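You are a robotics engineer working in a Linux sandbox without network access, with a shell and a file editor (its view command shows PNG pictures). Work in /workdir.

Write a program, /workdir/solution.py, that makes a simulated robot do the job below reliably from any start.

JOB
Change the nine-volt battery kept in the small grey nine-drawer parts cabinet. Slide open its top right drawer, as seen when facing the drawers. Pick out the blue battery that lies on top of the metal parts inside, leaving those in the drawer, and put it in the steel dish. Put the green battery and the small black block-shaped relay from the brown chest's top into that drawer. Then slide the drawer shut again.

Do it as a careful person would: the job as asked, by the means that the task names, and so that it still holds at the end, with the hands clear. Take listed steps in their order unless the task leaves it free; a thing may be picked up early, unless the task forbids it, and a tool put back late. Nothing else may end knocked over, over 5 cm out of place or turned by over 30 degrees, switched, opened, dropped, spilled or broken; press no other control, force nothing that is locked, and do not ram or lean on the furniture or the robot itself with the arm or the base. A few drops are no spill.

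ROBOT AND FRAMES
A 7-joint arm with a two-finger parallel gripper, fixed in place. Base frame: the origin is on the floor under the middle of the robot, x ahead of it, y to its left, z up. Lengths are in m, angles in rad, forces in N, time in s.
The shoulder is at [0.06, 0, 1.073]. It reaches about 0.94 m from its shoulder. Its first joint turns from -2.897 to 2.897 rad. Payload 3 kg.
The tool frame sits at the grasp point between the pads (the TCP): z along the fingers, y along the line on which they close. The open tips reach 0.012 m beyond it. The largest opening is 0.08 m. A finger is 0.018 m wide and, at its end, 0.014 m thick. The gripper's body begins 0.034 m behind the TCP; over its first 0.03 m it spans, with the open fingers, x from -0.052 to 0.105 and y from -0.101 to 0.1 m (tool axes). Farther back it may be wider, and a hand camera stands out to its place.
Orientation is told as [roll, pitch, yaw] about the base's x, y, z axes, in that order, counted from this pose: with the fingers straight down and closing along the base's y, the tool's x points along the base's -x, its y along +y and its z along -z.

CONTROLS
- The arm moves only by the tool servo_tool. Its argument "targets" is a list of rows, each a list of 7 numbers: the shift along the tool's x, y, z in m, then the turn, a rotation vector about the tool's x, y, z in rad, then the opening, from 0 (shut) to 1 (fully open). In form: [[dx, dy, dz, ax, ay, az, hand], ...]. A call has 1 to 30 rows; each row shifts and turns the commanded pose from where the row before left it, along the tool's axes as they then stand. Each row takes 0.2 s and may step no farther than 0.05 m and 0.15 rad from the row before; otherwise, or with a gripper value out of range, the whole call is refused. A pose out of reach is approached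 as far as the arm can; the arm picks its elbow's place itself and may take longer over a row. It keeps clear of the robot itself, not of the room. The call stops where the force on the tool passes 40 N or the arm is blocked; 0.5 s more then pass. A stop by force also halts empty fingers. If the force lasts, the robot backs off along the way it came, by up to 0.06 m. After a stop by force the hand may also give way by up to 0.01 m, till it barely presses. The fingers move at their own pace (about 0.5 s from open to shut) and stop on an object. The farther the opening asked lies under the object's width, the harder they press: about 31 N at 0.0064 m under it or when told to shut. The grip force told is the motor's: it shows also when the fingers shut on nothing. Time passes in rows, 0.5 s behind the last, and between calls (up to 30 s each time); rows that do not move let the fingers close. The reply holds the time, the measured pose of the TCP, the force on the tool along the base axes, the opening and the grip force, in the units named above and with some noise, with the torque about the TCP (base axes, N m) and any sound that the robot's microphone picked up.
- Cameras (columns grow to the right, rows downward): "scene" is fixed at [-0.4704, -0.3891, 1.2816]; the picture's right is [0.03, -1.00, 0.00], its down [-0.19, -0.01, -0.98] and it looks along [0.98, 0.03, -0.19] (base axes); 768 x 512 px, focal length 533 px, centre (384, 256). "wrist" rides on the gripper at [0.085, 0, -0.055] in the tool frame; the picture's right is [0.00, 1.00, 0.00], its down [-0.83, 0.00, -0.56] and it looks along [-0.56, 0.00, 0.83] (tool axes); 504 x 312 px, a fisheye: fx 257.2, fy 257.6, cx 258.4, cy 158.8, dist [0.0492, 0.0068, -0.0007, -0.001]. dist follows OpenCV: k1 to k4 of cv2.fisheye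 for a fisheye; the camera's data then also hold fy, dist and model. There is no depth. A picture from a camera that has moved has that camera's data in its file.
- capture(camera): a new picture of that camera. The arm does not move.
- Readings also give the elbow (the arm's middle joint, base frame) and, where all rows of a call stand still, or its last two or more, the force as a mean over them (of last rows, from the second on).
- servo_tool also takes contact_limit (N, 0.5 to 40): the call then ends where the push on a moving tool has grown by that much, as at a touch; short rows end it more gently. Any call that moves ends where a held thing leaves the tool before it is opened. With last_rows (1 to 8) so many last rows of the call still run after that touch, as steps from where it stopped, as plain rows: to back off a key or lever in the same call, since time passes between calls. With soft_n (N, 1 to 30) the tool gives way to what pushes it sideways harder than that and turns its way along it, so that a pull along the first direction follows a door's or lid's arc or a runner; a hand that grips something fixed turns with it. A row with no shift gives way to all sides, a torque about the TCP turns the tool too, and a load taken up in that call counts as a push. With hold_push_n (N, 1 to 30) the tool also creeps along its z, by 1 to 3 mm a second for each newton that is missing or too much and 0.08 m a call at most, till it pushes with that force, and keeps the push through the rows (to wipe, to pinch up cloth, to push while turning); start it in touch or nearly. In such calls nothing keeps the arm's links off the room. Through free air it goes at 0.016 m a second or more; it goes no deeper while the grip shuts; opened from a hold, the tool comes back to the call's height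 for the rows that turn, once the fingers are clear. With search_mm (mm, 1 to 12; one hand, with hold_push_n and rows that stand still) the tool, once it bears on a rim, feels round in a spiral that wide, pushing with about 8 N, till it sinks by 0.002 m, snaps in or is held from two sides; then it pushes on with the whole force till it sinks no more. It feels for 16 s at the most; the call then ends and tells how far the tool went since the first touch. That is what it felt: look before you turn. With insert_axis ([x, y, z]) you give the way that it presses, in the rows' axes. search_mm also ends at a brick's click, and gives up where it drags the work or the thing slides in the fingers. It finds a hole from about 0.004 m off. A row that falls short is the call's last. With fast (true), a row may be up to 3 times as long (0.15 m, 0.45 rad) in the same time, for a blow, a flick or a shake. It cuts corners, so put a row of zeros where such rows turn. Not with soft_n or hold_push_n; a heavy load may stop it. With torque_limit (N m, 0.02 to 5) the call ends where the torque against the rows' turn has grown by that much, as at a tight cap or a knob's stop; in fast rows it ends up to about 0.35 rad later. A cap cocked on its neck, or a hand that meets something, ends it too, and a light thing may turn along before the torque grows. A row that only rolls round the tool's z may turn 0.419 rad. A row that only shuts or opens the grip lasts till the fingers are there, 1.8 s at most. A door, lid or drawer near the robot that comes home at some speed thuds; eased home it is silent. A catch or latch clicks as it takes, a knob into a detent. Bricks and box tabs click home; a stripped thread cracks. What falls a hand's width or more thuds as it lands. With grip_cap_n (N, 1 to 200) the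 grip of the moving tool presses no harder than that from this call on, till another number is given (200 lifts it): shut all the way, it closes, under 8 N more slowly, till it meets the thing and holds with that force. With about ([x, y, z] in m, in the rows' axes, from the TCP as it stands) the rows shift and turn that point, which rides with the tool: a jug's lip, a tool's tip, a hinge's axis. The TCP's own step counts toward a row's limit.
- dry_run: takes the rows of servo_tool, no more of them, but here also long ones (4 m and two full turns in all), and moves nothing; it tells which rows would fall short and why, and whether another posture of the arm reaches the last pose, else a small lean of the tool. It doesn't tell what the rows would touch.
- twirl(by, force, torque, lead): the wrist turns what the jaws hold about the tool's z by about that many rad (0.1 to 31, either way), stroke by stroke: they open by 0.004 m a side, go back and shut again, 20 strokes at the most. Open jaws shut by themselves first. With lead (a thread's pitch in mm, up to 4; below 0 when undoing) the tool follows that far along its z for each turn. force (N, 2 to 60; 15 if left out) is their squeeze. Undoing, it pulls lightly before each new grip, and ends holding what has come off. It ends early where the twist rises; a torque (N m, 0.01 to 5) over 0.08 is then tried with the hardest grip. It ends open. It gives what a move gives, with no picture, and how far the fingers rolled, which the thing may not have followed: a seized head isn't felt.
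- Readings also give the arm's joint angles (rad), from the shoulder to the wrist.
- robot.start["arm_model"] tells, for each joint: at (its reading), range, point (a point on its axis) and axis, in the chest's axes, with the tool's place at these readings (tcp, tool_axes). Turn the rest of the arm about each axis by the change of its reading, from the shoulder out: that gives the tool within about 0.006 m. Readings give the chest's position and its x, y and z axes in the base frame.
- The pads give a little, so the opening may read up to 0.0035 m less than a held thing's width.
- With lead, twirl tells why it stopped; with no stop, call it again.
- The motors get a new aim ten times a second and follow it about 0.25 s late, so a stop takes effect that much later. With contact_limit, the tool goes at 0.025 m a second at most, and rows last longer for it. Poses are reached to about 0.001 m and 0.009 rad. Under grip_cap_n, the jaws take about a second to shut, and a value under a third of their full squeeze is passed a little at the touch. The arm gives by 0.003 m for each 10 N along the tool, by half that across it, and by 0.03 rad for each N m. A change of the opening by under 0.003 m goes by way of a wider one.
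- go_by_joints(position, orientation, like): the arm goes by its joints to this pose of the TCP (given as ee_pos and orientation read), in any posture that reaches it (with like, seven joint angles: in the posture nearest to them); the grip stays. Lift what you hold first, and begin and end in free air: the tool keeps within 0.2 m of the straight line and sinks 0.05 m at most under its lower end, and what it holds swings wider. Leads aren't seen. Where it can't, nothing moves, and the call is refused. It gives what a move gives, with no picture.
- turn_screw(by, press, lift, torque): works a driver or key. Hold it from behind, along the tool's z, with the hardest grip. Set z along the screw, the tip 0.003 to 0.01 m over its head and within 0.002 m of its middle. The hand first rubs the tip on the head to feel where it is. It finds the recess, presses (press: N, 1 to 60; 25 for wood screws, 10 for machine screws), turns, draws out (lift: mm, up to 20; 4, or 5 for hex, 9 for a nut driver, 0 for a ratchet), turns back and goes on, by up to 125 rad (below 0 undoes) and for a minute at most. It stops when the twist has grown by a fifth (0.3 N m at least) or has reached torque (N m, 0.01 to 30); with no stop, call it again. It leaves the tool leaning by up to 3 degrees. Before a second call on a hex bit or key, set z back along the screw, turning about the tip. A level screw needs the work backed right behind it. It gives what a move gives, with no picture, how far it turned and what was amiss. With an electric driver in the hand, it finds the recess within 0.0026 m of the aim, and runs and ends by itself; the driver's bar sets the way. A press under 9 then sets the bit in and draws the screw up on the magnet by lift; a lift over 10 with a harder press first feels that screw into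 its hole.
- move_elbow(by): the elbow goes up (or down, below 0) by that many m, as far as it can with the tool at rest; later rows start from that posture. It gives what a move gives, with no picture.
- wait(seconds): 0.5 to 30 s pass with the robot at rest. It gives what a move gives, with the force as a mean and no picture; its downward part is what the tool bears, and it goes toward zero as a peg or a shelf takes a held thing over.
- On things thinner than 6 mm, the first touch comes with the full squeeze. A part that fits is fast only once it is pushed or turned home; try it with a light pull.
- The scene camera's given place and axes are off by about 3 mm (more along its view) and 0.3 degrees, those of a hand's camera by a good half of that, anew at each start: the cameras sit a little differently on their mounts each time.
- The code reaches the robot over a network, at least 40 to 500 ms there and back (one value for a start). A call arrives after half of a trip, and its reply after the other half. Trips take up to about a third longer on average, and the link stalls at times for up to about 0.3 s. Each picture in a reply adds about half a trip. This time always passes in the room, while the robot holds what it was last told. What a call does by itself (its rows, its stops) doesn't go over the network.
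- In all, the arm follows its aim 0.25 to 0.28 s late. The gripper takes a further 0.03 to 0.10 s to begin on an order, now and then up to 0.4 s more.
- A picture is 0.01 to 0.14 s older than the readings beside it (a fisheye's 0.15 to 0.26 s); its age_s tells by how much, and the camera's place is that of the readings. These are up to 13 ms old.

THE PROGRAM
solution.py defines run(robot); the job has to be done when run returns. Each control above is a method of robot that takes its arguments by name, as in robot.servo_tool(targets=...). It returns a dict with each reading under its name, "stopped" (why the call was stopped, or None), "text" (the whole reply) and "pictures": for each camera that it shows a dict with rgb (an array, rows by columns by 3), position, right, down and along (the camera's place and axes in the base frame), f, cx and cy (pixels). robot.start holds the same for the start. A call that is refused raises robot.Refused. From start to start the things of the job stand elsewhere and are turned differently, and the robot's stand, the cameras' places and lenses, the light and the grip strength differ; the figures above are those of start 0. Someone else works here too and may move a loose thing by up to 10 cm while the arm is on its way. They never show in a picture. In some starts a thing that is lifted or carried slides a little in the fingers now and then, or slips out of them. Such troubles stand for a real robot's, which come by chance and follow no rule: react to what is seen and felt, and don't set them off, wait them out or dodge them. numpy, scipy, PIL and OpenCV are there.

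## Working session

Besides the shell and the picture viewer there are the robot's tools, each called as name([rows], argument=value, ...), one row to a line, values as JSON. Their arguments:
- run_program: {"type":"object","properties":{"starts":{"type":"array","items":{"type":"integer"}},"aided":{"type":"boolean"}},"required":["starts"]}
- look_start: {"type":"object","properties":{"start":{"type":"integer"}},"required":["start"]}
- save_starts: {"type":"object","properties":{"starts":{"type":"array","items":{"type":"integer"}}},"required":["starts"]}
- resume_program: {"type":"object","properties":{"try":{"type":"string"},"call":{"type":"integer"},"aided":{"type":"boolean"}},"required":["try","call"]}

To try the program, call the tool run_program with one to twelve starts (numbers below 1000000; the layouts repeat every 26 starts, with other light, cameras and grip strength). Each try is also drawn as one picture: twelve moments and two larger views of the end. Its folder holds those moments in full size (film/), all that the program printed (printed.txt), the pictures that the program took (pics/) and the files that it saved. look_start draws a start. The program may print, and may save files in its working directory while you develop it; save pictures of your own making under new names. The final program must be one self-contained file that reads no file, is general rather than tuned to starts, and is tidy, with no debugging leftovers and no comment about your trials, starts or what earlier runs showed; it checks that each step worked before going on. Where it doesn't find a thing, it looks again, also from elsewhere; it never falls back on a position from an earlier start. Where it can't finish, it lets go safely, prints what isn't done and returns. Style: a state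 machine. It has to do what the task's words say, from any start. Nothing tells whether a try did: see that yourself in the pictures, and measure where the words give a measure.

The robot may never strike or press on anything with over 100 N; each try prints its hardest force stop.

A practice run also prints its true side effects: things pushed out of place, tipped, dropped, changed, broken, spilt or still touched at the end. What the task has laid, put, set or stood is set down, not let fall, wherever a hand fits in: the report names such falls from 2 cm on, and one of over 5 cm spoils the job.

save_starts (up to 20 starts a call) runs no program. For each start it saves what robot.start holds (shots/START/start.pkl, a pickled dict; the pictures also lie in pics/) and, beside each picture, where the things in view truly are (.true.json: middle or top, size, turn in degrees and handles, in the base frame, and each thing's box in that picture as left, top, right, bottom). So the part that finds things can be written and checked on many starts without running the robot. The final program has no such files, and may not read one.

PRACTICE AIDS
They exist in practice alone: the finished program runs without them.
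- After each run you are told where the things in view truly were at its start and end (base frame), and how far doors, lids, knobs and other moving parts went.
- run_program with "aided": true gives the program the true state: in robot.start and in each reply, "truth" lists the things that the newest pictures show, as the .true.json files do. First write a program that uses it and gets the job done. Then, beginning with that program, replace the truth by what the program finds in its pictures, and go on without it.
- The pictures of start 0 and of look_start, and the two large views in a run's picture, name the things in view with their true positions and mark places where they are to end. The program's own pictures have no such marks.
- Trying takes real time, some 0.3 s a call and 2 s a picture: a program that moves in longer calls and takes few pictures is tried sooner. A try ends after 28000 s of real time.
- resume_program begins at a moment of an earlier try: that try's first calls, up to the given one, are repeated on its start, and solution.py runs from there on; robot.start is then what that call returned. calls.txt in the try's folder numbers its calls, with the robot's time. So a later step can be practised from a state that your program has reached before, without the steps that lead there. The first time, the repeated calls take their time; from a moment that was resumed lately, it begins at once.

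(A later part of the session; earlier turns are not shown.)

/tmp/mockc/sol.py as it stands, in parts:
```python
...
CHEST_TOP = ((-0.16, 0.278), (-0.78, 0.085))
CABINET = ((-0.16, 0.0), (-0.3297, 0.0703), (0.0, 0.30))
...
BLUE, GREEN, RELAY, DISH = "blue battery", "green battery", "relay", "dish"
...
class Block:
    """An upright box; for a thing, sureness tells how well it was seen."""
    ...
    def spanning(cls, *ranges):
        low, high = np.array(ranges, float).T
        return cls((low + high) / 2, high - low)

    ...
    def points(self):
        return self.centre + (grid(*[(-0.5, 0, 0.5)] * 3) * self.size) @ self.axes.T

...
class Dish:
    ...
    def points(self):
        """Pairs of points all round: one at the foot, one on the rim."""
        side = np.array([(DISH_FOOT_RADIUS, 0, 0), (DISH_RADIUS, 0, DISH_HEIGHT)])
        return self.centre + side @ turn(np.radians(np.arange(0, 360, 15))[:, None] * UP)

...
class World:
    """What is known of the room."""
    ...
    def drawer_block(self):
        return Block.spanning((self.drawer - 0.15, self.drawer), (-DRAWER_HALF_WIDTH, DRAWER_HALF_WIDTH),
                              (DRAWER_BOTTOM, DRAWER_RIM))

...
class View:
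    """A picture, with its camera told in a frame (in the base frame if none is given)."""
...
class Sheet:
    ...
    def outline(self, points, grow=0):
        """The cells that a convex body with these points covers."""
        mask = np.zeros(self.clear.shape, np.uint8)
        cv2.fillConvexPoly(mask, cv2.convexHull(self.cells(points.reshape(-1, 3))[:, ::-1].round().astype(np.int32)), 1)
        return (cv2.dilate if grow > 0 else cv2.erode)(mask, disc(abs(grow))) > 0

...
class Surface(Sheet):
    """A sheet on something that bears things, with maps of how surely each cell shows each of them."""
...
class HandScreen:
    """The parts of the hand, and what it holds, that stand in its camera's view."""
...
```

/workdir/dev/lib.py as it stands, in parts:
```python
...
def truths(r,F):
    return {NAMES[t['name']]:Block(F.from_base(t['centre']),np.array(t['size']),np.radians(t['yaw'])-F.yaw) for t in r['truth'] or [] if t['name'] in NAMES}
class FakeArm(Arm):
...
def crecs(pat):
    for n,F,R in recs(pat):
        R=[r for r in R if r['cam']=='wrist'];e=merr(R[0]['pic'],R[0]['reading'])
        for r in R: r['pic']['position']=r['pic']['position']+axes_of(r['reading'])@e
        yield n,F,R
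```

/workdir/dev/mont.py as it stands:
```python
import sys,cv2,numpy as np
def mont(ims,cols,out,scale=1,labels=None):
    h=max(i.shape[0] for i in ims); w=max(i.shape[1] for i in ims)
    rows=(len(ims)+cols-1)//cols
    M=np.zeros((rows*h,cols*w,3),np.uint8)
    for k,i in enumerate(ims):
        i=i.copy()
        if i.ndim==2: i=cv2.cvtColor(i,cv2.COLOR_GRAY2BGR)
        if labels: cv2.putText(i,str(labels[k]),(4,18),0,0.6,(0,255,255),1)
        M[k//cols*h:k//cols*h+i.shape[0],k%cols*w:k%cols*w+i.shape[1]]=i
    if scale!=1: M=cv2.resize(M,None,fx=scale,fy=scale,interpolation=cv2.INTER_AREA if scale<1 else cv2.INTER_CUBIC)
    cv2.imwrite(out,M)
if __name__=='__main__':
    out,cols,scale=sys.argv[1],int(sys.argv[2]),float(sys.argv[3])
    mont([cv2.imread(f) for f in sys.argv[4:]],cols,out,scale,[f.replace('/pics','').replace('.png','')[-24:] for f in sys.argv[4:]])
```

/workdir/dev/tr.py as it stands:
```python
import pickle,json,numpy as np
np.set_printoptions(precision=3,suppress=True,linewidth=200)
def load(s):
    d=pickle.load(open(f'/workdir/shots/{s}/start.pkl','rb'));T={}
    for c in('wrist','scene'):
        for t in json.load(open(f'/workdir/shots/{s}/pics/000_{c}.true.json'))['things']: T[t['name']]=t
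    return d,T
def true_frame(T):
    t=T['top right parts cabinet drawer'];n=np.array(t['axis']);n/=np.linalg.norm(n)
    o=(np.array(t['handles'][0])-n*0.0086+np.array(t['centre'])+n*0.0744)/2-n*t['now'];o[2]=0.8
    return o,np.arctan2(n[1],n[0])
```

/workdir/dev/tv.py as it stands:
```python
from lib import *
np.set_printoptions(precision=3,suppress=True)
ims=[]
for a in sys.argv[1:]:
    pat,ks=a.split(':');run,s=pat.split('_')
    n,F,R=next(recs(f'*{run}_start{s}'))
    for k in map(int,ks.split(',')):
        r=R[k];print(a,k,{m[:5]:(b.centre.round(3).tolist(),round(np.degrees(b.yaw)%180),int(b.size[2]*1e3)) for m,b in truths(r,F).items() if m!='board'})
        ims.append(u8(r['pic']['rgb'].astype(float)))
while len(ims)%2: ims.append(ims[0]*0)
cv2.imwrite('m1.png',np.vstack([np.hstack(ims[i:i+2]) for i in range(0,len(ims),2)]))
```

run_program(starts=[6,8,36,38,40,41,42,44], aided=true)

```text
start 6: the program ran to its end; ended at 239 s after 112 calls; force stops 0; side effects: none; picture: runs/010_start6/film.png
truly, at the start (base frame, m): top right parts cabinet drawer middle [0.099, 0.785, 1.032], slid to 0.0 (shut 0.0, open 0.125); blue nine-volt battery middle [0.1, 0.773, 1.067], turned -90.0 degrees; steel dish middle [0.1, 0.491, 0.82], turned 28.0 degrees; green nine-volt battery middle [0.172, 0.605, 0.808], turned -20.0 degrees; top right parts cabinet drawer inside top [0.099, 0.786, 1.006], turned 0.0 degrees; black relay middle [0.058, 0.62, 0.808], turned 92.0 degrees
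truly, at the end (base frame, m): top right parts cabinet drawer middle [0.099, 0.785, 1.032], slid to -0.0 (shut 0.0, open 0.125); blue nine-volt battery middle [0.101, 0.486, 0.812], turned -90.0 degrees; steel dish middle [0.101, 0.491, 0.82], turned 28.0 degrees; black relay middle [0.108, 0.752, 1.066], turned 91.0 degrees; middle right parts cabinet drawer middle [0.099, 0.785, 0.935], slid to 0.0 (shut 0.0, open 0.125); finned heat sink middle [0.1, 0.792, 1.021], turned -90.0 degrees; middle middle parts cabinet drawer middle [-0.03, 0.785, 0.935], slid to 0.0 (shut 0.0, open 0.125); aluminium power unit middle [0.1, 0.792, 1.047], turned 0.0 degrees; top middle parts cabinet drawer middle [-0.03, 0.785, 1.032], slid to 0.0 (shut 0.0, open 0.125); green ring choke middle [-0.03, 0.787, 0.915], turned -70.0 degrees; bottom right parts cabinet drawer middle [0.099, 0.785, 0.838], slid to 0.0 (shut 0.0, open 0.125); yellow film capacitor middle [0.099, 0.786, 0.819], turned -80.0 degrees; bottom middle parts cabinet drawer middle [-0.03, 0.785, 0.838], slid to 0.0 (shut 0.0, open 0.125); small green circuit board middle [-0.26, 0.56, 0.806], turned -15.0 degrees; middle left parts cabinet drawer middle [-0.159, 0.785, 0.935], slid to 0.0 (shut 0.0, open 0.125); top left parts cabinet drawer middle [-0.159, 0.785, 1.032], slid to 0.0 (shut 0.0, open 0.125)
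truly, parts that move: top right parts cabinet drawer slides from 0 (shut) to 125 (open) mm: 0 at the start, 0 to 124.3 on the way, -0 at the end; top middle parts cabinet drawer slides from 0 (shut) to 125 (open) mm: 0 at the start, 0 to 0 on the way, 0 at the end; top left parts cabinet drawer slides from 0 (shut) to 125 (open) mm: 0 at the start, 0 to 0 on the way, 0 at the end; middle middle parts cabinet drawer slides from 0 (shut) to 125 (open) mm: 0 at the start, 0 to 0 on the way, 0 at the end; middle left parts cabinet drawer slides from 0 (shut) to 125 (open) mm: 0 at the start, 0 to 0 on the way, 0 at the end; middle right parts cabinet drawer slides from 0 (shut) to 125 (open) mm: 0 at the start, 0 to 0 on the way, 0 at the end; bottom middle parts cabinet drawer slides from 0 (shut) to 125 (open) mm: 0 at the start, 0 to 0 on the way, 0 at the end; bottom right parts cabinet drawer slides from 0 (shut) to 125 (open) mm: 0 at the start, 0 to 0 on the way, 0 at the end
Done.

start 8: the program ran to its end; ended at 254 s after 113 calls; force stops 0; side effects: none; picture: runs/010_start8/film.png
truly, at the start (base frame, m): top right parts cabinet drawer middle [0.413, 0.485, 1.032], slid to 0.0 (shut 0.0, open 0.125); blue nine-volt battery middle [0.409, 0.48, 1.067], turned -135.0 degrees; steel dish middle [0.071, 0.688, 0.82], turned -73.0 degrees; green nine-volt battery middle [0.23, 0.444, 0.808], turned 94.0 degrees; black relay middle [0.205, 0.496, 0.808], turned -74.0 degrees; aluminium power unit middle [0.423, 0.494, 1.047], turned -45.0 degrees; finned heat sink middle [0.423, 0.494, 1.021], turned -135.0 degrees; top middle parts cabinet drawer middle [0.322, 0.576, 1.032], slid to 0.0 (shut 0.0, open 0.125)
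truly, at the end (base frame, m): top right parts cabinet drawer middle [0.413, 0.485, 1.032], slid to -0.0 (shut 0.0, open 0.125); blue nine-volt battery middle [0.066, 0.686, 0.812], turned -165.0 degrees; steel dish middle [0.071, 0.688, 0.82], turned -72.0 degrees; black relay middle [0.396, 0.448, 1.066], turned -134.0 degrees; small green circuit board middle [0.0, 0.58, 0.806], turned -60.0 degrees; middle left parts cabinet drawer middle [0.23, 0.668, 0.935], slid to 0.0 (shut 0.0, open 0.125); top left parts cabinet drawer middle [0.23, 0.668, 1.032], slid to 0.0 (shut 0.0, open 0.125); bottom left parts cabinet drawer middle [0.23, 0.668, 0.838], slid to 0.0 (shut 0.0, open 0.125); black electrolytic capacitor middle [0.231, 0.669, 0.827], turned -135.0 degrees; middle middle parts cabinet drawer middle [0.322, 0.576, 0.935], slid to 0.0 (shut 0.0, open 0.125); top middle parts cabinet drawer middle [0.322, 0.576, 1.032], slid to 0.0 (shut 0.0, open 0.125); bottom middle parts cabinet drawer middle [0.322, 0.576, 0.838], slid to 0.0 (shut 0.0, open 0.125); top brown chest drawer middle [0.024, 0.604, 0.642], slid to 0.0 (shut 0.0, open 0.343); middle right parts cabinet drawer middle [0.413, 0.485, 0.935], slid to 0.0 (shut 0.0, open 0.125); finned heat sink middle [0.423, 0.493, 1.021], turned -135.0 degrees; aluminium power unit middle [0.423, 0.493, 1.047], turned -45.0 degrees
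truly, parts that move: top right parts cabinet drawer slides from 0 (shut) to 125 (open) mm: 0 at the start, 0 to 124.8 on the way, -0 at the end; top middle parts cabinet drawer slides from 0 (shut) to 125 (open) mm: 0 at the start, 0 to 0 on the way, 0 at the end; top left parts cabinet drawer slides from 0 (shut) to 125 (open) mm: 0 at the start, 0 to 0 on the way, 0 at the end; middle middle parts cabinet drawer slides from 0 (shut) to 125 (open) mm: 0 at the start, 0 to 0 on the way, 0 at the end; middle left parts cabinet drawer slides from 0 (shut) to 125 (open) mm: 0 at the start, 0 to 0 on the way, 0 at the end; middle right parts cabinet drawer slides from 0 (shut) to 125 (open) mm: 0 at the start, 0 to 0 on the way, 0 at the end; bottom right parts cabinet drawer slides from 0 (shut) to 125 (open) mm: 0 at the start, 0 to 0 on the way, 0 at the end; bottom middle parts cabinet drawer slides from 0 (shut) to 125 (open) mm: 0 at the start, 0 to 0 on the way, 0 at the end
Done.

start 36: the program ran to its end; ended at 236 s after 118 calls; force stops 0; side effects: none; picture: runs/010_start36/film.png
truly, at the start (base frame, m): top right parts cabinet drawer middle [0.484, 0.626, 1.032], slid to 0.0 (shut 0.0, open 0.125); blue nine-volt battery middle [0.471, 0.613, 1.067], turned -135.0 degrees; steel dish middle [0.22, 0.692, 0.82], turned 49.0 degrees; green nine-volt battery middle [0.223, 0.523, 0.808], turned -2.0 degrees; black relay middle [0.335, 0.371, 0.808], turned -87.0 degrees
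truly, at the end (base frame, m): blue nine-volt battery middle [0.219, 0.691, 0.812], turned -135.0 degrees; steel dish middle [0.22, 0.692, 0.82], turned 49.0 degrees; middle middle parts cabinet drawer middle [0.392, 0.718, 0.935], slid to 0.0 (shut 0.0, open 0.125); green ring choke middle [0.393, 0.719, 0.915], turned -115.0 degrees; top middle parts cabinet drawer middle [0.392, 0.718, 1.032], slid to 0.0 (shut 0.0, open 0.125); middle left parts cabinet drawer middle [0.301, 0.809, 0.935], slid to 0.0 (shut 0.0, open 0.125); blue electrolytic capacitor middle [0.302, 0.81, 1.019], turned -105.0 degrees; top left parts cabinet drawer middle [0.301, 0.809, 1.032], slid to 0.0 (shut 0.0, open 0.125); bottom middle parts cabinet drawer middle [0.392, 0.718, 0.838], slid to 0.0 (shut 0.0, open 0.125); bottom left parts cabinet drawer middle [0.301, 0.809, 0.838], slid to 0.0 (shut 0.0, open 0.125); black electrolytic capacitor middle [0.302, 0.81, 0.827], turned -135.0 degrees; small green circuit board middle [0.071, 0.721, 0.806], turned -60.0 degrees; middle right parts cabinet drawer middle [0.484, 0.626, 0.935], slid to 0.0 (shut 0.0, open 0.125); bottom right parts cabinet drawer middle [0.484, 0.626, 0.838], slid to 0.0 (shut 0.0, open 0.125); yellow film capacitor middle [0.485, 0.627, 0.819], turned -125.0 degrees; top brown chest drawer middle [0.095, 0.746, 0.642], slid to 0.0 (shut 0.0, open 0.343)
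truly, parts that move: top right parts cabinet drawer slides from 0 (shut) to 125 (open) mm: 0 at the start, 0 to 124 on the way, -0 at the end; top middle parts cabinet drawer slides from 0 (shut) to 125 (open) mm: 0 at the start, 0 to 0 on the way, 0 at the end; top left parts cabinet drawer slides from 0 (shut) to 125 (open) mm: 0 at the start, 0 to 0 on the way, 0 at the end; middle middle parts cabinet drawer slides from 0 (shut) to 125 (open) mm: 0 at the start, 0 to 0 on the way, 0 at the end; middle right parts cabinet drawer slides from 0 (shut) to 125 (open) mm: 0 at the start, 0 to 0 on the way, 0 at the end; middle left parts cabinet drawer slides from 0 (shut) to 125 (open) mm: 0 at the start, 0 to 0 on the way, 0 at the end; bottom right parts cabinet drawer slides from 0 (shut) to 125 (open) mm: 0 at the start, 0 to 0 on the way, 0 at the end; bottom middle parts cabinet drawer slides from 0 (shut) to 125 (open) mm: 0 at the start, 0 to 0 on the way, 0 at the end
The blue battery slipped out of the fingers.
The green battery slipped out of the fingers.
The relay slipped out of the fingers.
Done.

start 38: the program ran to its end; ended at 451 s after 213 calls; force stops 0; side effects: key board was pushed out of place; picture: runs/010_start38/film.png
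truly, at the start (base frame, m): top right parts cabinet drawer middle [0.625, 0.556, 1.032], slid to 0.0 (shut 0.0, open 0.125); blue nine-volt battery middle [0.613, 0.542, 1.067], turned -135.0 degrees; steel dish middle [0.276, 0.764, 0.82], turned -155.0 degrees; green nine-volt battery middle [0.415, 0.428, 0.808], turned -171.0 degrees; black relay middle [0.479, 0.534, 0.808], turned -126.0 degrees; top left parts cabinet drawer middle [0.442, 0.738, 1.032], slid to 0.0 (shut 0.0, open 0.125)
truly, at the end (base frame, m): top right parts cabinet drawer middle [0.625, 0.556, 1.032], slid to -0.0 (shut 0.0, open 0.125); blue nine-volt battery middle [0.274, 0.766, 0.812], turned -165.0 degrees; steel dish middle [0.276, 0.765, 0.82], turned -155.0 degrees; green nine-volt battery middle [0.415, 0.428, 0.808], turned -171.0 degrees; black relay middle [0.608, 0.524, 1.066], turned -134.0 degrees; middle left parts cabinet drawer middle [0.442, 0.738, 0.935], slid to 0.0 (shut 0.0, open 0.125); top left parts cabinet drawer middle [0.442, 0.738, 1.032], slid to 0.0 (shut 0.0, open 0.125); small green circuit board middle [0.246, 0.521, 0.806], turned -135.0 degrees; bottom left parts cabinet drawer middle [0.442, 0.738, 0.838], slid to 0.0 (shut 0.0, open 0.125); black electrolytic capacitor middle [0.443, 0.74, 0.827], turned -135.0 degrees; middle middle parts cabinet drawer middle [0.534, 0.647, 0.935], slid to 0.0 (shut 0.0, open 0.125); top middle parts cabinet drawer middle [0.534, 0.647, 1.032], slid to 0.0 (shut 0.0, open 0.125); bottom middle parts cabinet drawer middle [0.534, 0.647, 0.838], slid to 0.0 (shut 0.0, open 0.125); top brown chest drawer middle [0.236, 0.675, 0.642], slid to 0.0 (shut 0.0, open 0.343); middle right parts cabinet drawer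 middle [0.625, 0.556, 0.935], slid to 0.0 (shut 0.0, open 0.125); finned heat sink middle [0.626, 0.555, 1.021], turned -135.0 degrees
truly, parts that move: top right parts cabinet drawer slides from 0 (shut) to 125 (open) mm: 0 at the start, 0 to 124.2 on the way, -0 at the end; top left parts cabinet drawer slides from 0 (shut) to 125 (open) mm: 0 at the start, 0 to 0 on the way, 0 at the end; top middle parts cabinet drawer slides from 0 (shut) to 125 (open) mm: 0 at the start, 0 to 0 on the way, 0 at the end; middle middle parts cabinet drawer slides from 0 (shut) to 125 (open) mm: 0 at the start, 0 to 0 on the way, 0 at the end; middle left parts cabinet drawer slides from 0 (shut) to 125 (open) mm: 0 at the start, 0 to 0 on the way, 0 at the end; middle right parts cabinet drawer slides from 0 (shut) to 125 (open) mm: 0 at the start, 0 to 0 on the way, 0 at the end; bottom right parts cabinet drawer slides from 0 (shut) to 125 (open) mm: 0 at the start, 0 to 0 on the way, 0 at the end; bottom middle parts cabinet drawer slides from 0 (shut) to 125 (open) mm: 0 at the start, 0 to 0 on the way, 0 at the end
Setback: the looks don't agree with each other.
Setback: the looks don't agree with each other.
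Setback: the looks don't agree with each other.
Setback: the looks don't agree with each other.
Setback: the looks don't agree with each other.
Setback: the looks don't agree with each other.
Setback: the looks don't agree with each other.
Not done: the green battery isn't in the drawer.

start 40: the program ran to its end; ended at 187 s after 79 calls; force stops 0; side effects: none; picture: runs/010_start40/film.png
truly, at the start (base frame, m): top right parts cabinet drawer middle [0.835, 0.051, 1.032], slid to 0.0 (shut 0.0, open 0.125); blue nine-volt battery middle [0.816, 0.05, 1.067], turned 180.0 degrees; steel dish middle [0.571, 0.23, 0.82], turned 53.0 degrees; green nine-volt battery middle [0.511, 0.057, 0.808], turned -9.0 degrees; black relay middle [0.574, 0.092, 0.808], turned 167.0 degrees
truly, at the end (base frame, m): blue nine-volt battery middle [0.566, 0.23, 0.812], turned -180.0 degrees; steel dish middle [0.571, 0.23, 0.82], turned 53.0 degrees; small green circuit board middle [0.61, 0.41, 0.806], turned -105.0 degrees; middle left parts cabinet drawer middle [0.835, 0.309, 0.935], slid to 0.0 (shut 0.0, open 0.125); blue electrolytic capacitor middle [0.836, 0.309, 1.019], turned -150.0 degrees; top left parts cabinet drawer middle [0.835, 0.309, 1.032], slid to 0.0 (shut 0.0, open 0.125); middle middle parts cabinet drawer middle [0.835, 0.18, 0.935], slid to 0.0 (shut 0.0, open 0.125); green ring choke middle [0.836, 0.18, 0.915], turned -160.0 degrees; top middle parts cabinet drawer middle [0.835, 0.18, 1.032], slid to 0.0 (shut 0.0, open 0.125); bottom left parts cabinet drawer middle [0.835, 0.309, 0.838], slid to 0.0 (shut 0.0, open 0.125); black electrolytic capacitor middle [0.836, 0.309, 0.827], turned 180.0 degrees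; bottom middle parts cabinet drawer middle [0.835, 0.18, 0.838], slid to 0.0 (shut 0.0, open 0.125); middle right parts cabinet drawer middle [0.835, 0.051, 0.935], slid to 0.0 (shut 0.0, open 0.125); top brown chest drawer middle [0.644, 0.41, 0.642], slid to 0.0 (shut 0.0, open 0.343); bottom right parts cabinet drawer middle [0.835, 0.051, 0.838], slid to 0.0 (shut 0.0, open 0.125)
truly, parts that move: top right parts cabinet drawer slides from 0 (shut) to 125 (open) mm: 0 at the start, 0 to 121.7 on the way, -0 at the end; top middle parts cabinet drawer slides from 0 (shut) to 125 (open) mm: 0 at the start, 0 to 0 on the way, 0 at the end; top left parts cabinet drawer slides from 0 (shut) to 125 (open) mm: 0 at the start, 0 to 0 on the way, 0 at the end; middle middle parts cabinet drawer slides from 0 (shut) to 125 (open) mm: 0 at the start, 0 to 0 on the way, 0 at the end; middle right parts cabinet drawer slides from 0 (shut) to 125 (open) mm: 0 at the start, 0 to 0 on the way, 0 at the end; middle left parts cabinet drawer slides from 0 (shut) to 125 (open) mm: 0 at the start, 0 to 0 on the way, 0 at the end; bottom right parts cabinet drawer slides from 0 (shut) to 125 (open) mm: 0 at the start, 0 to 0 on the way, 0 at the end; bottom middle parts cabinet drawer slides from 0 (shut) to 125 (open) mm: 0 at the start, 0 to 0 on the way, 0 at the end
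Done.

start 41: the program ran to its end; ended at 238 s after 118 calls; force stops 0; side effects: key board was pushed out of place; picture: runs/010_start41/film.png
truly, at the start (base frame, m): top right parts cabinet drawer middle [0.625, 0.485, 1.032], slid to 0.0 (shut 0.0, open 0.125); blue nine-volt battery middle [0.605, 0.463, 1.067], turned -135.0 degrees; steel dish middle [0.347, 0.59, 0.82], turned -131.0 degrees; green nine-volt battery middle [0.285, 0.512, 0.808], turned -79.0 degrees; black relay middle [0.421, 0.234, 0.808], turned 84.0 degrees; aluminium power unit middle [0.618, 0.477, 1.047], turned -45.0 degrees; finned heat sink middle [0.618, 0.477, 1.021], turned -135.0 degrees
truly, at the end (base frame, m): top right parts cabinet drawer middle [0.613, 0.472, 1.032], slid to 0.0177 (shut 0.0, open 0.125); blue nine-volt battery middle [0.346, 0.593, 0.812], turned -136.0 degrees; steel dish middle [0.345, 0.591, 0.82], turned -133.0 degrees; green nine-volt battery middle [0.285, 0.512, 0.808], turned -79.0 degrees; top right parts cabinet drawer inside top [0.614, 0.473, 1.006], turned -45.0 degrees; small green circuit board middle [0.581, 0.448, 1.083], turned -135.0 degrees; aluminium power unit middle [0.605, 0.464, 1.047], turned -45.0 degrees; finned heat sink middle [0.605, 0.464, 1.021], turned -135.0 degrees; top middle parts cabinet drawer middle [0.534, 0.576, 1.032], slid to 0.0 (shut 0.0, open 0.125); middle right parts cabinet drawer middle [0.625, 0.485, 0.935], slid to 0.0 (shut 0.0, open 0.125); middle middle parts cabinet drawer middle [0.534, 0.576, 0.935], slid to 0.0 (shut 0.0, open 0.125); green ring choke middle [0.535, 0.577, 0.915], turned -115.0 degrees; bottom right parts cabinet drawer middle [0.625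, 0.485, 0.838], slid to 0.0 (shut 0.0, open 0.125); yellow film capacitor middle [0.626, 0.486, 0.819], turned -125.0 degrees; top left parts cabinet drawer middle [0.442, 0.668, 1.032], slid to 0.0 (shut 0.0, open 0.125); blue electrolytic capacitor middle [0.443, 0.669, 1.019], turned -105.0 degrees
truly, parts that move: top right parts cabinet drawer slides from 0 (shut) to 125 (open) mm: 0 at the start, 0 to 124.2 on the way, 17.7 at the end; top middle parts cabinet drawer slides from 0 (shut) to 125 (open) mm: 0 at the start, 0 to 0 on the way, 0 at the end; top left parts cabinet drawer slides from 0 (shut) to 125 (open) mm: 0 at the start, 0 to 0 on the way, 0 at the end; middle middle parts cabinet drawer slides from 0 (shut) to 125 (open) mm: 0 at the start, 0 to 0 on the way, 0 at the end; middle right parts cabinet drawer slides from 0 (shut) to 125 (open) mm: 0 at the start, 0 to 0 on the way, 0 at the end; middle left parts cabinet drawer slides from 0 (shut) to 125 (open) mm: 0 at the start, 0 to 0 on the way, 0 at the end; bottom right parts cabinet drawer slides from 0 (shut) to 125 (open) mm: 0 at the start, 0 to 0 on the way, 0 at the end; bottom middle parts cabinet drawer slides from 0 (shut) to 125 (open) mm: 0 at the start, 0 to 0 on the way, 0 at the end
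Setback: something is in the way of the green battery.
The green battery slipped out of the fingers.
Setback: the drawer doesn't go home.
Setback: the drawer doesn't go home.
Setback: the drawer doesn't go home.
Setback: the drawer doesn't go home.
Setback: the drawer doesn't go home.
Setback: the drawer doesn't go home.
Setback: the drawer doesn't go home.
Setback: the drawer doesn't go home.
Not done: the drawer isn't shut.

start 42: the program ran to its end; ended at 336 s after 217 calls; force stops 0; side effects: key board was pushed out of place; picture: runs/010_start42/film.png
truly, at the start (base frame, m): top right parts cabinet drawer middle [0.199, 0.785, 1.032], slid to 0.0 (shut 0.0, open 0.125); blue nine-volt battery middle [0.2, 0.766, 1.067], turned -90.0 degrees; steel dish middle [0.033, 0.513, 0.82], turned 96.0 degrees; green nine-volt battery middle [0.27, 0.521, 0.808], turned -109.0 degrees; top right parts cabinet drawer inside top [0.199, 0.786, 1.006], turned 0.0 degrees; black relay middle [0.195, 0.599, 0.808], turned -129.0 degrees
truly, at the end (base frame, m): top right parts cabinet drawer middle [0.199, 0.661, 1.032], slid to 0.1242 (shut 0.0, open 0.125); blue nine-volt battery middle [0.031, 0.51, 0.812], turned -90.0 degrees; steel dish middle [0.032, 0.513, 0.82], turned 96.0 degrees; green nine-volt battery middle [0.27, 0.521, 0.808], turned -109.0 degrees; black relay middle [0.159, 0.51, 0.808], turned -60.0 degrees; small green circuit board middle [-0.241, 0.551, 0.806], turned -91.0 degrees; top brown chest drawer middle [-0.16, 0.594, 0.642], slid to 0.0 (shut 0.0, open 0.343); bottom left parts cabinet drawer middle [-0.059, 0.785, 0.838], slid to 0.0 (shut 0.0, open 0.125); blue screwdriver middle [-0.5,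 0.62, 0.812], turned -75.0 degrees; black electrolytic capacitor middle [-0.059, 0.787, 0.827], turned -90.0 degrees; middle left parts cabinet drawer middle [-0.059, 0.785, 0.935], slid to 0.0 (shut 0.0, open 0.125); blue electrolytic capacitor middle [-0.059, 0.787, 1.019], turned -60.0 degrees; top left parts cabinet drawer middle [-0.059, 0.785, 1.032], slid to 0.0 (shut 0.0, open 0.125); bottom middle parts cabinet drawer middle [0.07, 0.785, 0.838], slid to 0.0 (shut 0.0, open 0.125); green ring choke middle [0.07, 0.786, 0.915], turned -70.0 degrees; middle middle parts cabinet drawer middle [0.07, 0.785, 0.935], slid to 0.0 (shut 0.0, open 0.125)
truly, parts that move: top right parts cabinet drawer slides from 0 (shut) to 125 (open) mm: 0 at the start, 0 to 124.2 on the way, 124.2 at the end; top middle parts cabinet drawer slides from 0 (shut) to 125 (open) mm: 0 at the start, 0 to 0 on the way, 0 at the end; top left parts cabinet drawer slides from 0 (shut) to 125 (open) mm: 0 at the start, 0 to 0 on the way, 0 at the end; middle middle parts cabinet drawer slides from 0 (shut) to 125 (open) mm: 0 at the start, 0 to 0 on the way, 0 at the end; middle right parts cabinet drawer slides from 0 (shut) to 125 (open) mm: 0 at the start, 0 to 0 on the way, 0 at the end; middle left parts cabinet drawer slides from 0 (shut) to 125 (open) mm: 0 at the start, 0 to 0 on the way, 0 at the end; bottom right parts cabinet drawer slides from 0 (shut) to 125 (open) mm: 0 at the start, 0 to 0 on the way, 0 at the end; bottom middle parts cabinet drawer slides from 0 (shut) to 125 (open) mm: 0 at the start, 0 to 0 on the way, 0 at the end
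Setback: something is in the way of the green battery.
Setback: something is in the way of the green battery.
Setback: something is in the way of the green battery.
Setback: the looks don't agree with each other.
Setback: the looks don't agree with each other.
Setback: the looks don't agree with each other.
Setback: the looks don't agree with each other.
Setback: the looks don't agree with each other.
Setback: the looks don't agree with each other.
Setback: the looks don't agree with each other.
Not done: the green battery isn't in the drawer; the drawer isn't shut.

start 44: the program ran to its end; ended at 207 s after 79 calls; force stops 0; side effects: none; picture: runs/010_start44/film.png
truly, at the start (base frame, m): top right parts cabinet drawer middle [0.199, 0.785, 1.032], slid to 0.0 (shut 0.0, open 0.125); blue nine-volt battery middle [0.2, 0.766, 1.067], turned -90.0 degrees; steel dish middle [0.009, 0.645, 0.82], turned 89.0 degrees; green nine-volt battery middle [0.051, 0.536, 0.808], turned -65.0 degrees; top right parts cabinet drawer inside top [0.199, 0.786, 1.006], turned 0.0 degrees; black relay middle [0.163, 0.589, 0.808], turned -76.0 degrees
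truly, at the end (base frame, m): top right parts cabinet drawer middle [0.199, 0.785, 1.032], slid to -0.0 (shut 0.0, open 0.125); blue nine-volt battery middle [0.01, 0.639, 0.812], turned -89.0 degrees; steel dish middle [0.01, 0.644, 0.82], turned 89.0 degrees; green nine-volt battery middle [0.191, 0.796, 1.067], turned -90.0 degrees; top right parts cabinet drawer inside top [0.199, 0.786, 1.006], turned 0.0 degrees; black relay middle [0.207, 0.748, 1.066], turned -90.0 degrees; middle middle parts cabinet drawer middle [0.07, 0.785, 0.935], slid to 0.0 (shut 0.0, open 0.125); green ring choke middle [0.07, 0.786, 0.915], turned -70.0 degrees; top middle parts cabinet drawer middle [0.07, 0.785, 1.032], slid to 0.0 (shut 0.0, open 0.125); middle left parts cabinet drawer middle [-0.059, 0.785, 0.935], slid to 0.0 (shut 0.0, open 0.125); bottom middle parts cabinet drawer middle [0.07, 0.785, 0.838], slid to 0.0 (shut 0.0, open 0.125); bottom left parts cabinet drawer middle [-0.059, 0.785, 0.838], slid to 0.0 (shut 0.0, open 0.125); black electrolytic capacitor middle [-0.059, 0.787, 0.827], turned -90.0 degrees; small green circuit board middle [-0.16, 0.56, 0.806], turned -15.0 degrees; middle right parts cabinet drawer middle [0.199, 0.785, 0.935], slid to 0.0 (shut 0.0, open 0.125); finned heat sink middle [0.2, 0.785, 1.021], turned -90.0 degrees
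truly, parts that move: top right parts cabinet drawer slides from 0 (shut) to 125 (open) mm: 0 at the start, 0 to 124.8 on the way, -0 at the end; top middle parts cabinet drawer slides from 0 (shut) to 125 (open) mm: 0 at the start, 0 to 0 on the way, 0 at the end; top left parts cabinet drawer slides from 0 (shut) to 125 (open) mm: 0 at the start, 0 to 0 on the way, 0 at the end; middle middle parts cabinet drawer slides from 0 (shut) to 125 (open) mm: 0 at the start, 0 to 0 on the way, 0 at the end; middle right parts cabinet drawer slides from 0 (shut) to 125 (open) mm: 0 at the start, 0 to 0 on the way, 0 at the end; middle left parts cabinet drawer slides from 0 (shut) to 125 (open) mm: 0 at the start, 0 to 0 on the way, 0 at the end; bottom right parts cabinet drawer slides from 0 (shut) to 125 (open) mm: 0 at the start, 0 to 0 on the way, 0 at the end; bottom middle parts cabinet drawer slides from 0 (shut) to 125 (open) mm: 0 at the start, 0 to 0 on the way, 0 at the end
Done.
```

```bash
cd /workdir/runs; for s in 38 41 42; do echo "--- $s"; grep -E "capture wrist|seen" 010_start$s/log.txt | sed -n 3,12p | paste - - | sed 's/  */ /g' | cut -c1-230; done; cd ../dev; python tv.py 10_38:2,3 10_41:3,4 10_42:3,4 | cut -c1-10
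```

```text
--- 38
 6 capture wrist #2	 seen GREEN[ 0.161 -0.331 0.008]2/h17 RELAY[ 0.038 -0.401 0.008]91/h16 dish None clutter [[0.14, -0.38], [0.16, -0.06], [0.03, -0.09]] dr 0.0000
 8 capture wrist #3	 seen GREEN[ 0.156 -0.35 0.008]89/h17 RELAY[ 0.041 -0.395 0.008]50/h16 dish None clutter [[0.18, -0.32], [0.15, -0.31], [0.16, -0.05], [0.14, -0.4], [0.04, -0.36], [0.03, -0.08], [0.01, -0.45]] dr 0.0000
 10 capture wrist #4	 seen GREEN[ 0.16 -0.349 0.008]89/h17 relay[ 0.041 -0.395 0.008]50/h16 DISH [ 0.026 -0.395] clutter [[0.18, -0.32], [0.16, -0.05], [0.14, -0.39], [0.08, -0.71], [0.04, -0.08]] dr 0.0000
 12 capture wrist #5	 seen GREEN[ 0.145 -0.346 0.008]72/h17 DISH [ 0.026 -0.397] clutter [[0.18, -0.32], [0.16, -0.05], [0.14, -0.39], [0.08, -0.71], [0.04, -0.08]] dr 0.0000
 14 capture wrist #6	 seen GREEN[ 0.148 -0.356 0.008]88/h17 RELAY[ 0.045 -0.09 0.008]19/h16 DISH [ 0.025 -0.395] clutter [[0.16, -0.05], [0.16, -0.33], [0.14, -0.4], [0.08, -0.71]] dr 0.0000
--- 41
 6 capture wrist #2	 seen GREEN[ 0.162 -0.327 0.008]-3/h17 RELAY[0.248 0.032 0.008]38/h16 DISH [ 0.043 -0.273] clutter [[0.13, -0.38], [0.14, -0.27]] dr 0.0000
 8 capture wrist #3	 seen GREEN[ 0.157 -0.346 0.008]89/h17 RELAY[0.248 0.032 0.008]38/h16 DISH [ 0.048 -0.273] clutter [[0.18, -0.32], [0.14, -0.31], [0.14, -0.4], [0.14, -0.26]] dr 0.0000
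 10 capture wrist #4	 seen GREEN[ 0.158 -0.349 0.008]89/h17 relay[0.248 0.032 0.008]38/h16 DISH [ 0.05 -0.272] clutter [[0.18, -0.32], [0.14, -0.39], [0.14, -0.26], [0.08, -0.71]] dr 0.0000
 22 capture wrist #5	 seen GREEN[ 0.158 -0.349 0.008]89/h17 relay[0.248 0.032 0.008]38/h16 BLUE [0.081 0. 0.266]180/h17 DISH [ 0.049 -0.273] clutter [[0.18, -0.32], [0.15, -0.31], [0.14, -0.27], [0.15, -0.38], [0.08, -0.71]] dr 0.
 25 capture wrist #6	 seen GREEN[ 0.158 -0.349 0.008]89/h17 relay[0.248 0.032 0.008]38/h16 BLUE [0.081 0. 0.266]-1/h17 DISH [ 0.049 -0.272] clutter [[0.18, -0.32], [0.15, -0.31], [0.15, -0.41], [0.14, -0.27], [0.13, -0.37], [0.08,
--- 42
 6 capture wrist #2	 seen GREEN[ 0.161 -0.332 0.008]177/h17 RELAY[ 0.112 -0.005 0.008]151/h16 DISH [ 0.198 -0.166] clutter [[0.18, 0.07], [0.13, -0.39]] dr 0.0000
 8 capture wrist #3	 seen GREEN[ 0.157 -0.35 0.008]89/h17 RELAY[ 0.112 -0.005 0.008]151/h16 DISH [ 0.198 -0.166] clutter [[0.18, -0.32], [0.19, 0.07], [0.15, -0.31], [0.14, -0.4]] dr 0.0000
 10 capture wrist #4	 seen GREEN[ 0.157 -0.358 0.008]89/h17 RELAY[ 0.109 -0.001 0.008]114/h16 DISH [ 0.198 -0.167] clutter [[0.19, 0.07], [0.16, -0.32], [0.14, -0.4], [0.08, -0.71]] dr 0.0000
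 12 capture wrist #5	 seen green[ 0.157 -0.358 0.008]89/h17 RELAY[ 0.111 -0.005 0.008]140/h16 dish [ 0.198 -0.167] clutter [[0.18, 0.07], [0.15, -0.31], [0.12, -0.39], [0.08, -0.71]] dr 0.0000
 14 capture wrist #6	 seen green[ 0.157 -0.358 0.008]89/h17 RELAY[ 0.111 -0.005 0.008]131/h16 dish [ 0.198 -0.167] clutter [[0.19, 0.07], [0.15, -0.31], [0.12, -0.39], [0.08, -0.71]] dr 0.0000
10_38:2,3 
10_38:2,3 
10_41:3,4 
10_41:3,4 
10_42:3,4 
10_42:3,4 
```

View /workdir/dev/m1.png

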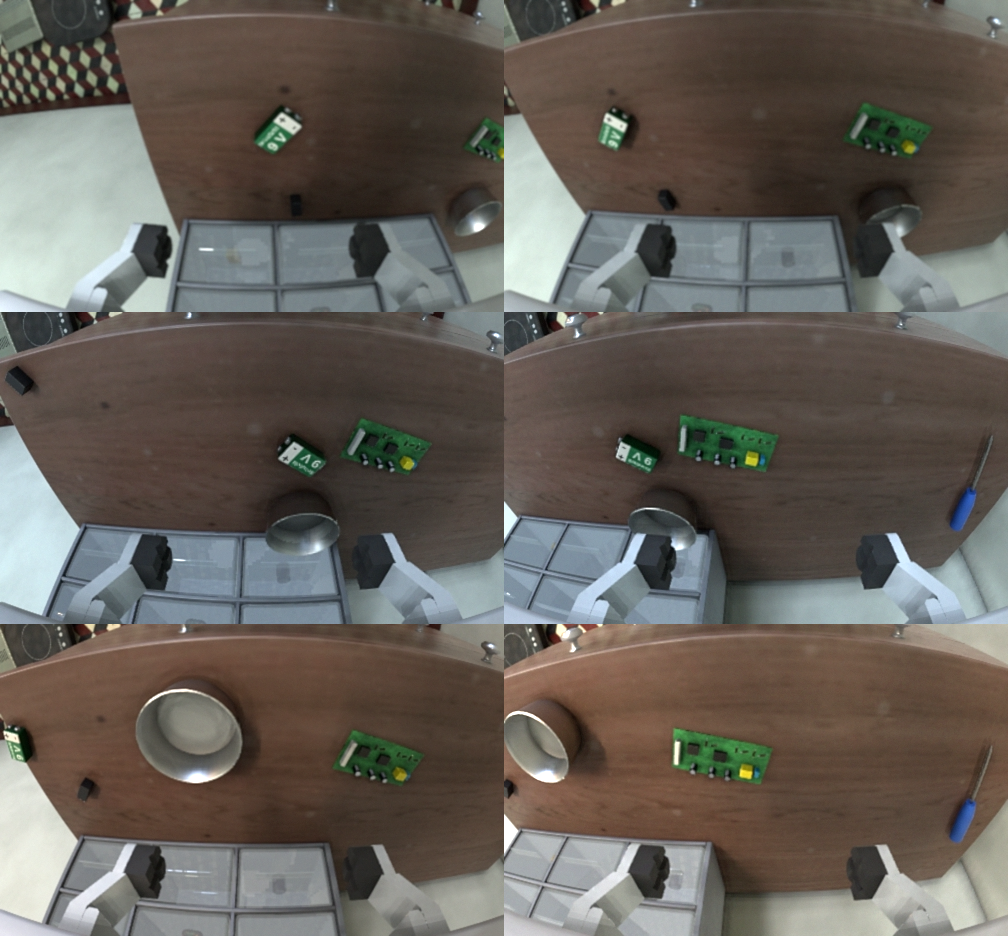

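```bash
cd /workdir/dev; cat > t17.py <<'E'
from lib import *
import matplotlib;matplotlib.use('Agg');import matplotlib.pyplot as plt
fig,ax=plt.subplots(1,2,figsize=(13,6))
for n,F,R in crecs('0[01][5680]*'):
    o={GREEN:[],'board':[]}
    for k,r in enumerate(R[2:16]):
        v=View(r['pic'],F);T=truths(r,F);w=World(drawer=r['drawer'])
        sc=[(HandScreen(FakeArm(r,F)),.003),(Block.spanning(*CABINET),.003),(w.drawer_block(),.006)]
        S=Surface(v,np.add(CHEST_TOP,(.006,-.006)),0.,sc)
        if not S.in_view: continue
        red,blue,light=(x-np.median(x[S.bearing]) for x in(S.red,S.blue,S.light));red+=.24;blue-=.13
        for m,c in((GREEN,'g'),('board','r')):
            if m in T and T[m].centre[2]<.02:
                M=S.outline(T[m].points())&S.clear&(S.own[GREEN]>.9)&(light>-.6)
                if M.sum()>150:
                    a,b=np.median(red[M]),np.median(blue[M]);ax[0].plot(a,b,c+'.');o[m].append(b/a)
                    i=np.random.choice(M.sum(),25);ax[1].plot(red[M][i],blue[M][i],c+',')
    print(n[1:3]+n[9:],*['%.2f-%.2f'%(min(x),max(x)) for x in o.values() if x],end=' | ')
plt.tight_layout();plt.savefig('m1.png',dpi=70)
E
python t17.py
```

```text
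Traceback (most recent call last):
  File "/workdir/dev/t17.py", line 2, in <module>
    import matplotlib;matplotlib.use('Agg');import matplotlib.pyplot as plt
    ^^^^^^^^^^^^^^^^^
ModuleNotFoundError: No module named 'matplotlib'
```

View /workdir/dev/m1.png

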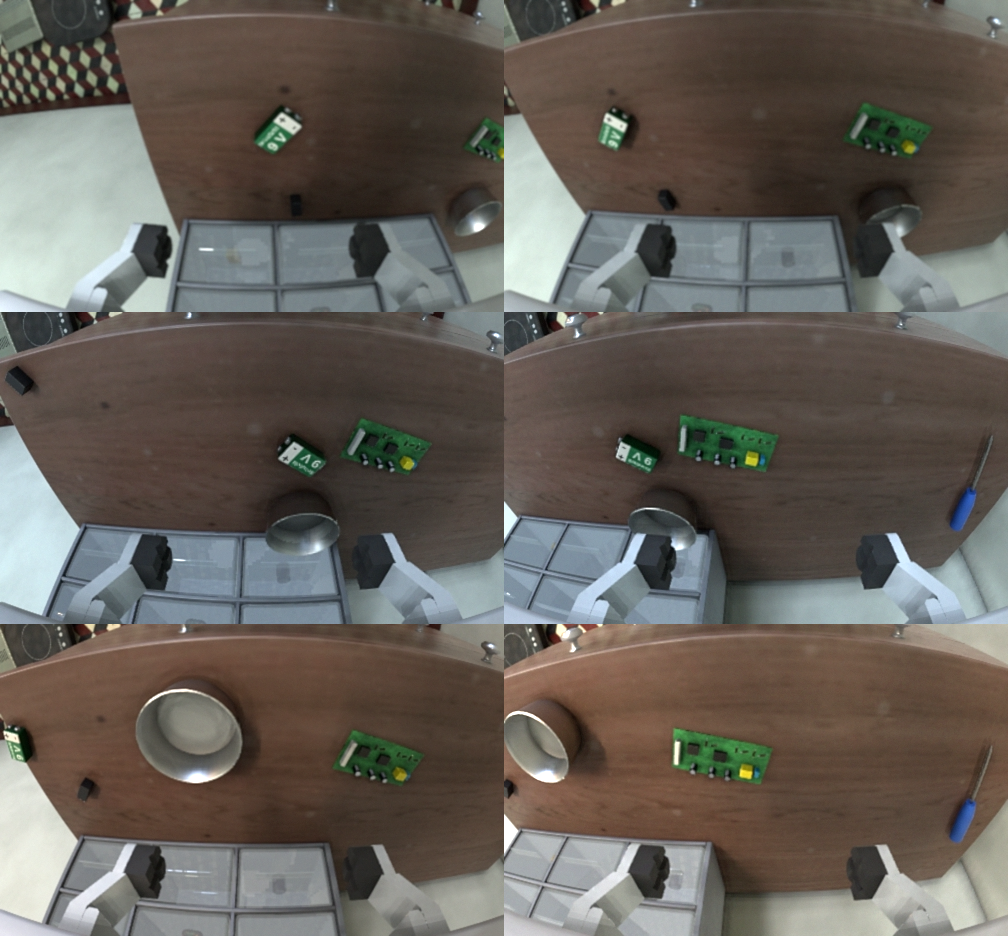

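```bash
cd /workdir/dev; python - <<'E'
s=open('t17.py').read().split('\n')
s[1]="I=np.full((450,900,3),255,np.uint8)"
s[2]="def pl(k,a,b,c,r): cv2.circle(I,(int(k*450+440+a*300),int(10-b*300)),r,(0,160,0) if c=='g' else (0,0,255),-1)"
s='\n'.join(s).replace("ax[0].plot(a,b,c+'.')","pl(0,a,b,c,2)").replace("ax[1].plot(red[M][i],blue[M][i],c+',')","[pl(1,x,y,c,0) for x,y in zip(red[M][i],blue[M][i])]").replace("plt.tight_layout();plt.savefig('m1.png',dpi=70)","cv2.imwrite('m1.png',I)")
open('t17.py','w').write(s)
E
python t17.py
```

```text
052 0.69-0.78 0.87-1.16 | 057 0.52-0.83 0.91-1.06 | 058 0.37-0.74 0.86-1.23 | 060 0.56-0.66 0.81-0.99 | 0611 0.55-0.70 0.87-1.00 | 0613 0.58-0.64 0.85-0.97 | 0617 0.48-0.79 0.93-1.20 | 0622 0.64-0.87 0.87-1.26 | 063 0.61-0.66 0.88-1.01 | 065 0.56-0.72 0.87-1.32 | 068 0.49-0.70 0.85-1.06 | 081 0.53-0.66 0.83-1.04 | 0817 0.61-0.87 0.87-1.34 | 084 0.53-0.69 0.81-0.94 | 086 0.47-0.66 0.82-1.20 | 088 0.47-0.73 0.85-1.18 | 089 0.67-0.88 0.83-0.98 | 1036 0.59-0.75 0.81-1.01 | 1038 0.65-0.81 0.80-0.90 | 1040 0.55-0.65 0.79-0.92 | 1041 0.63-0.83 0.79-0.97 | 1042 0.62-0.73 0.85-1.02 | 1044 0.68-0.86 0.86-1.04 | 106 0.46-0.82 0.82-1.02 | 108 0.40-0.73 0.86-1.22 | 
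```

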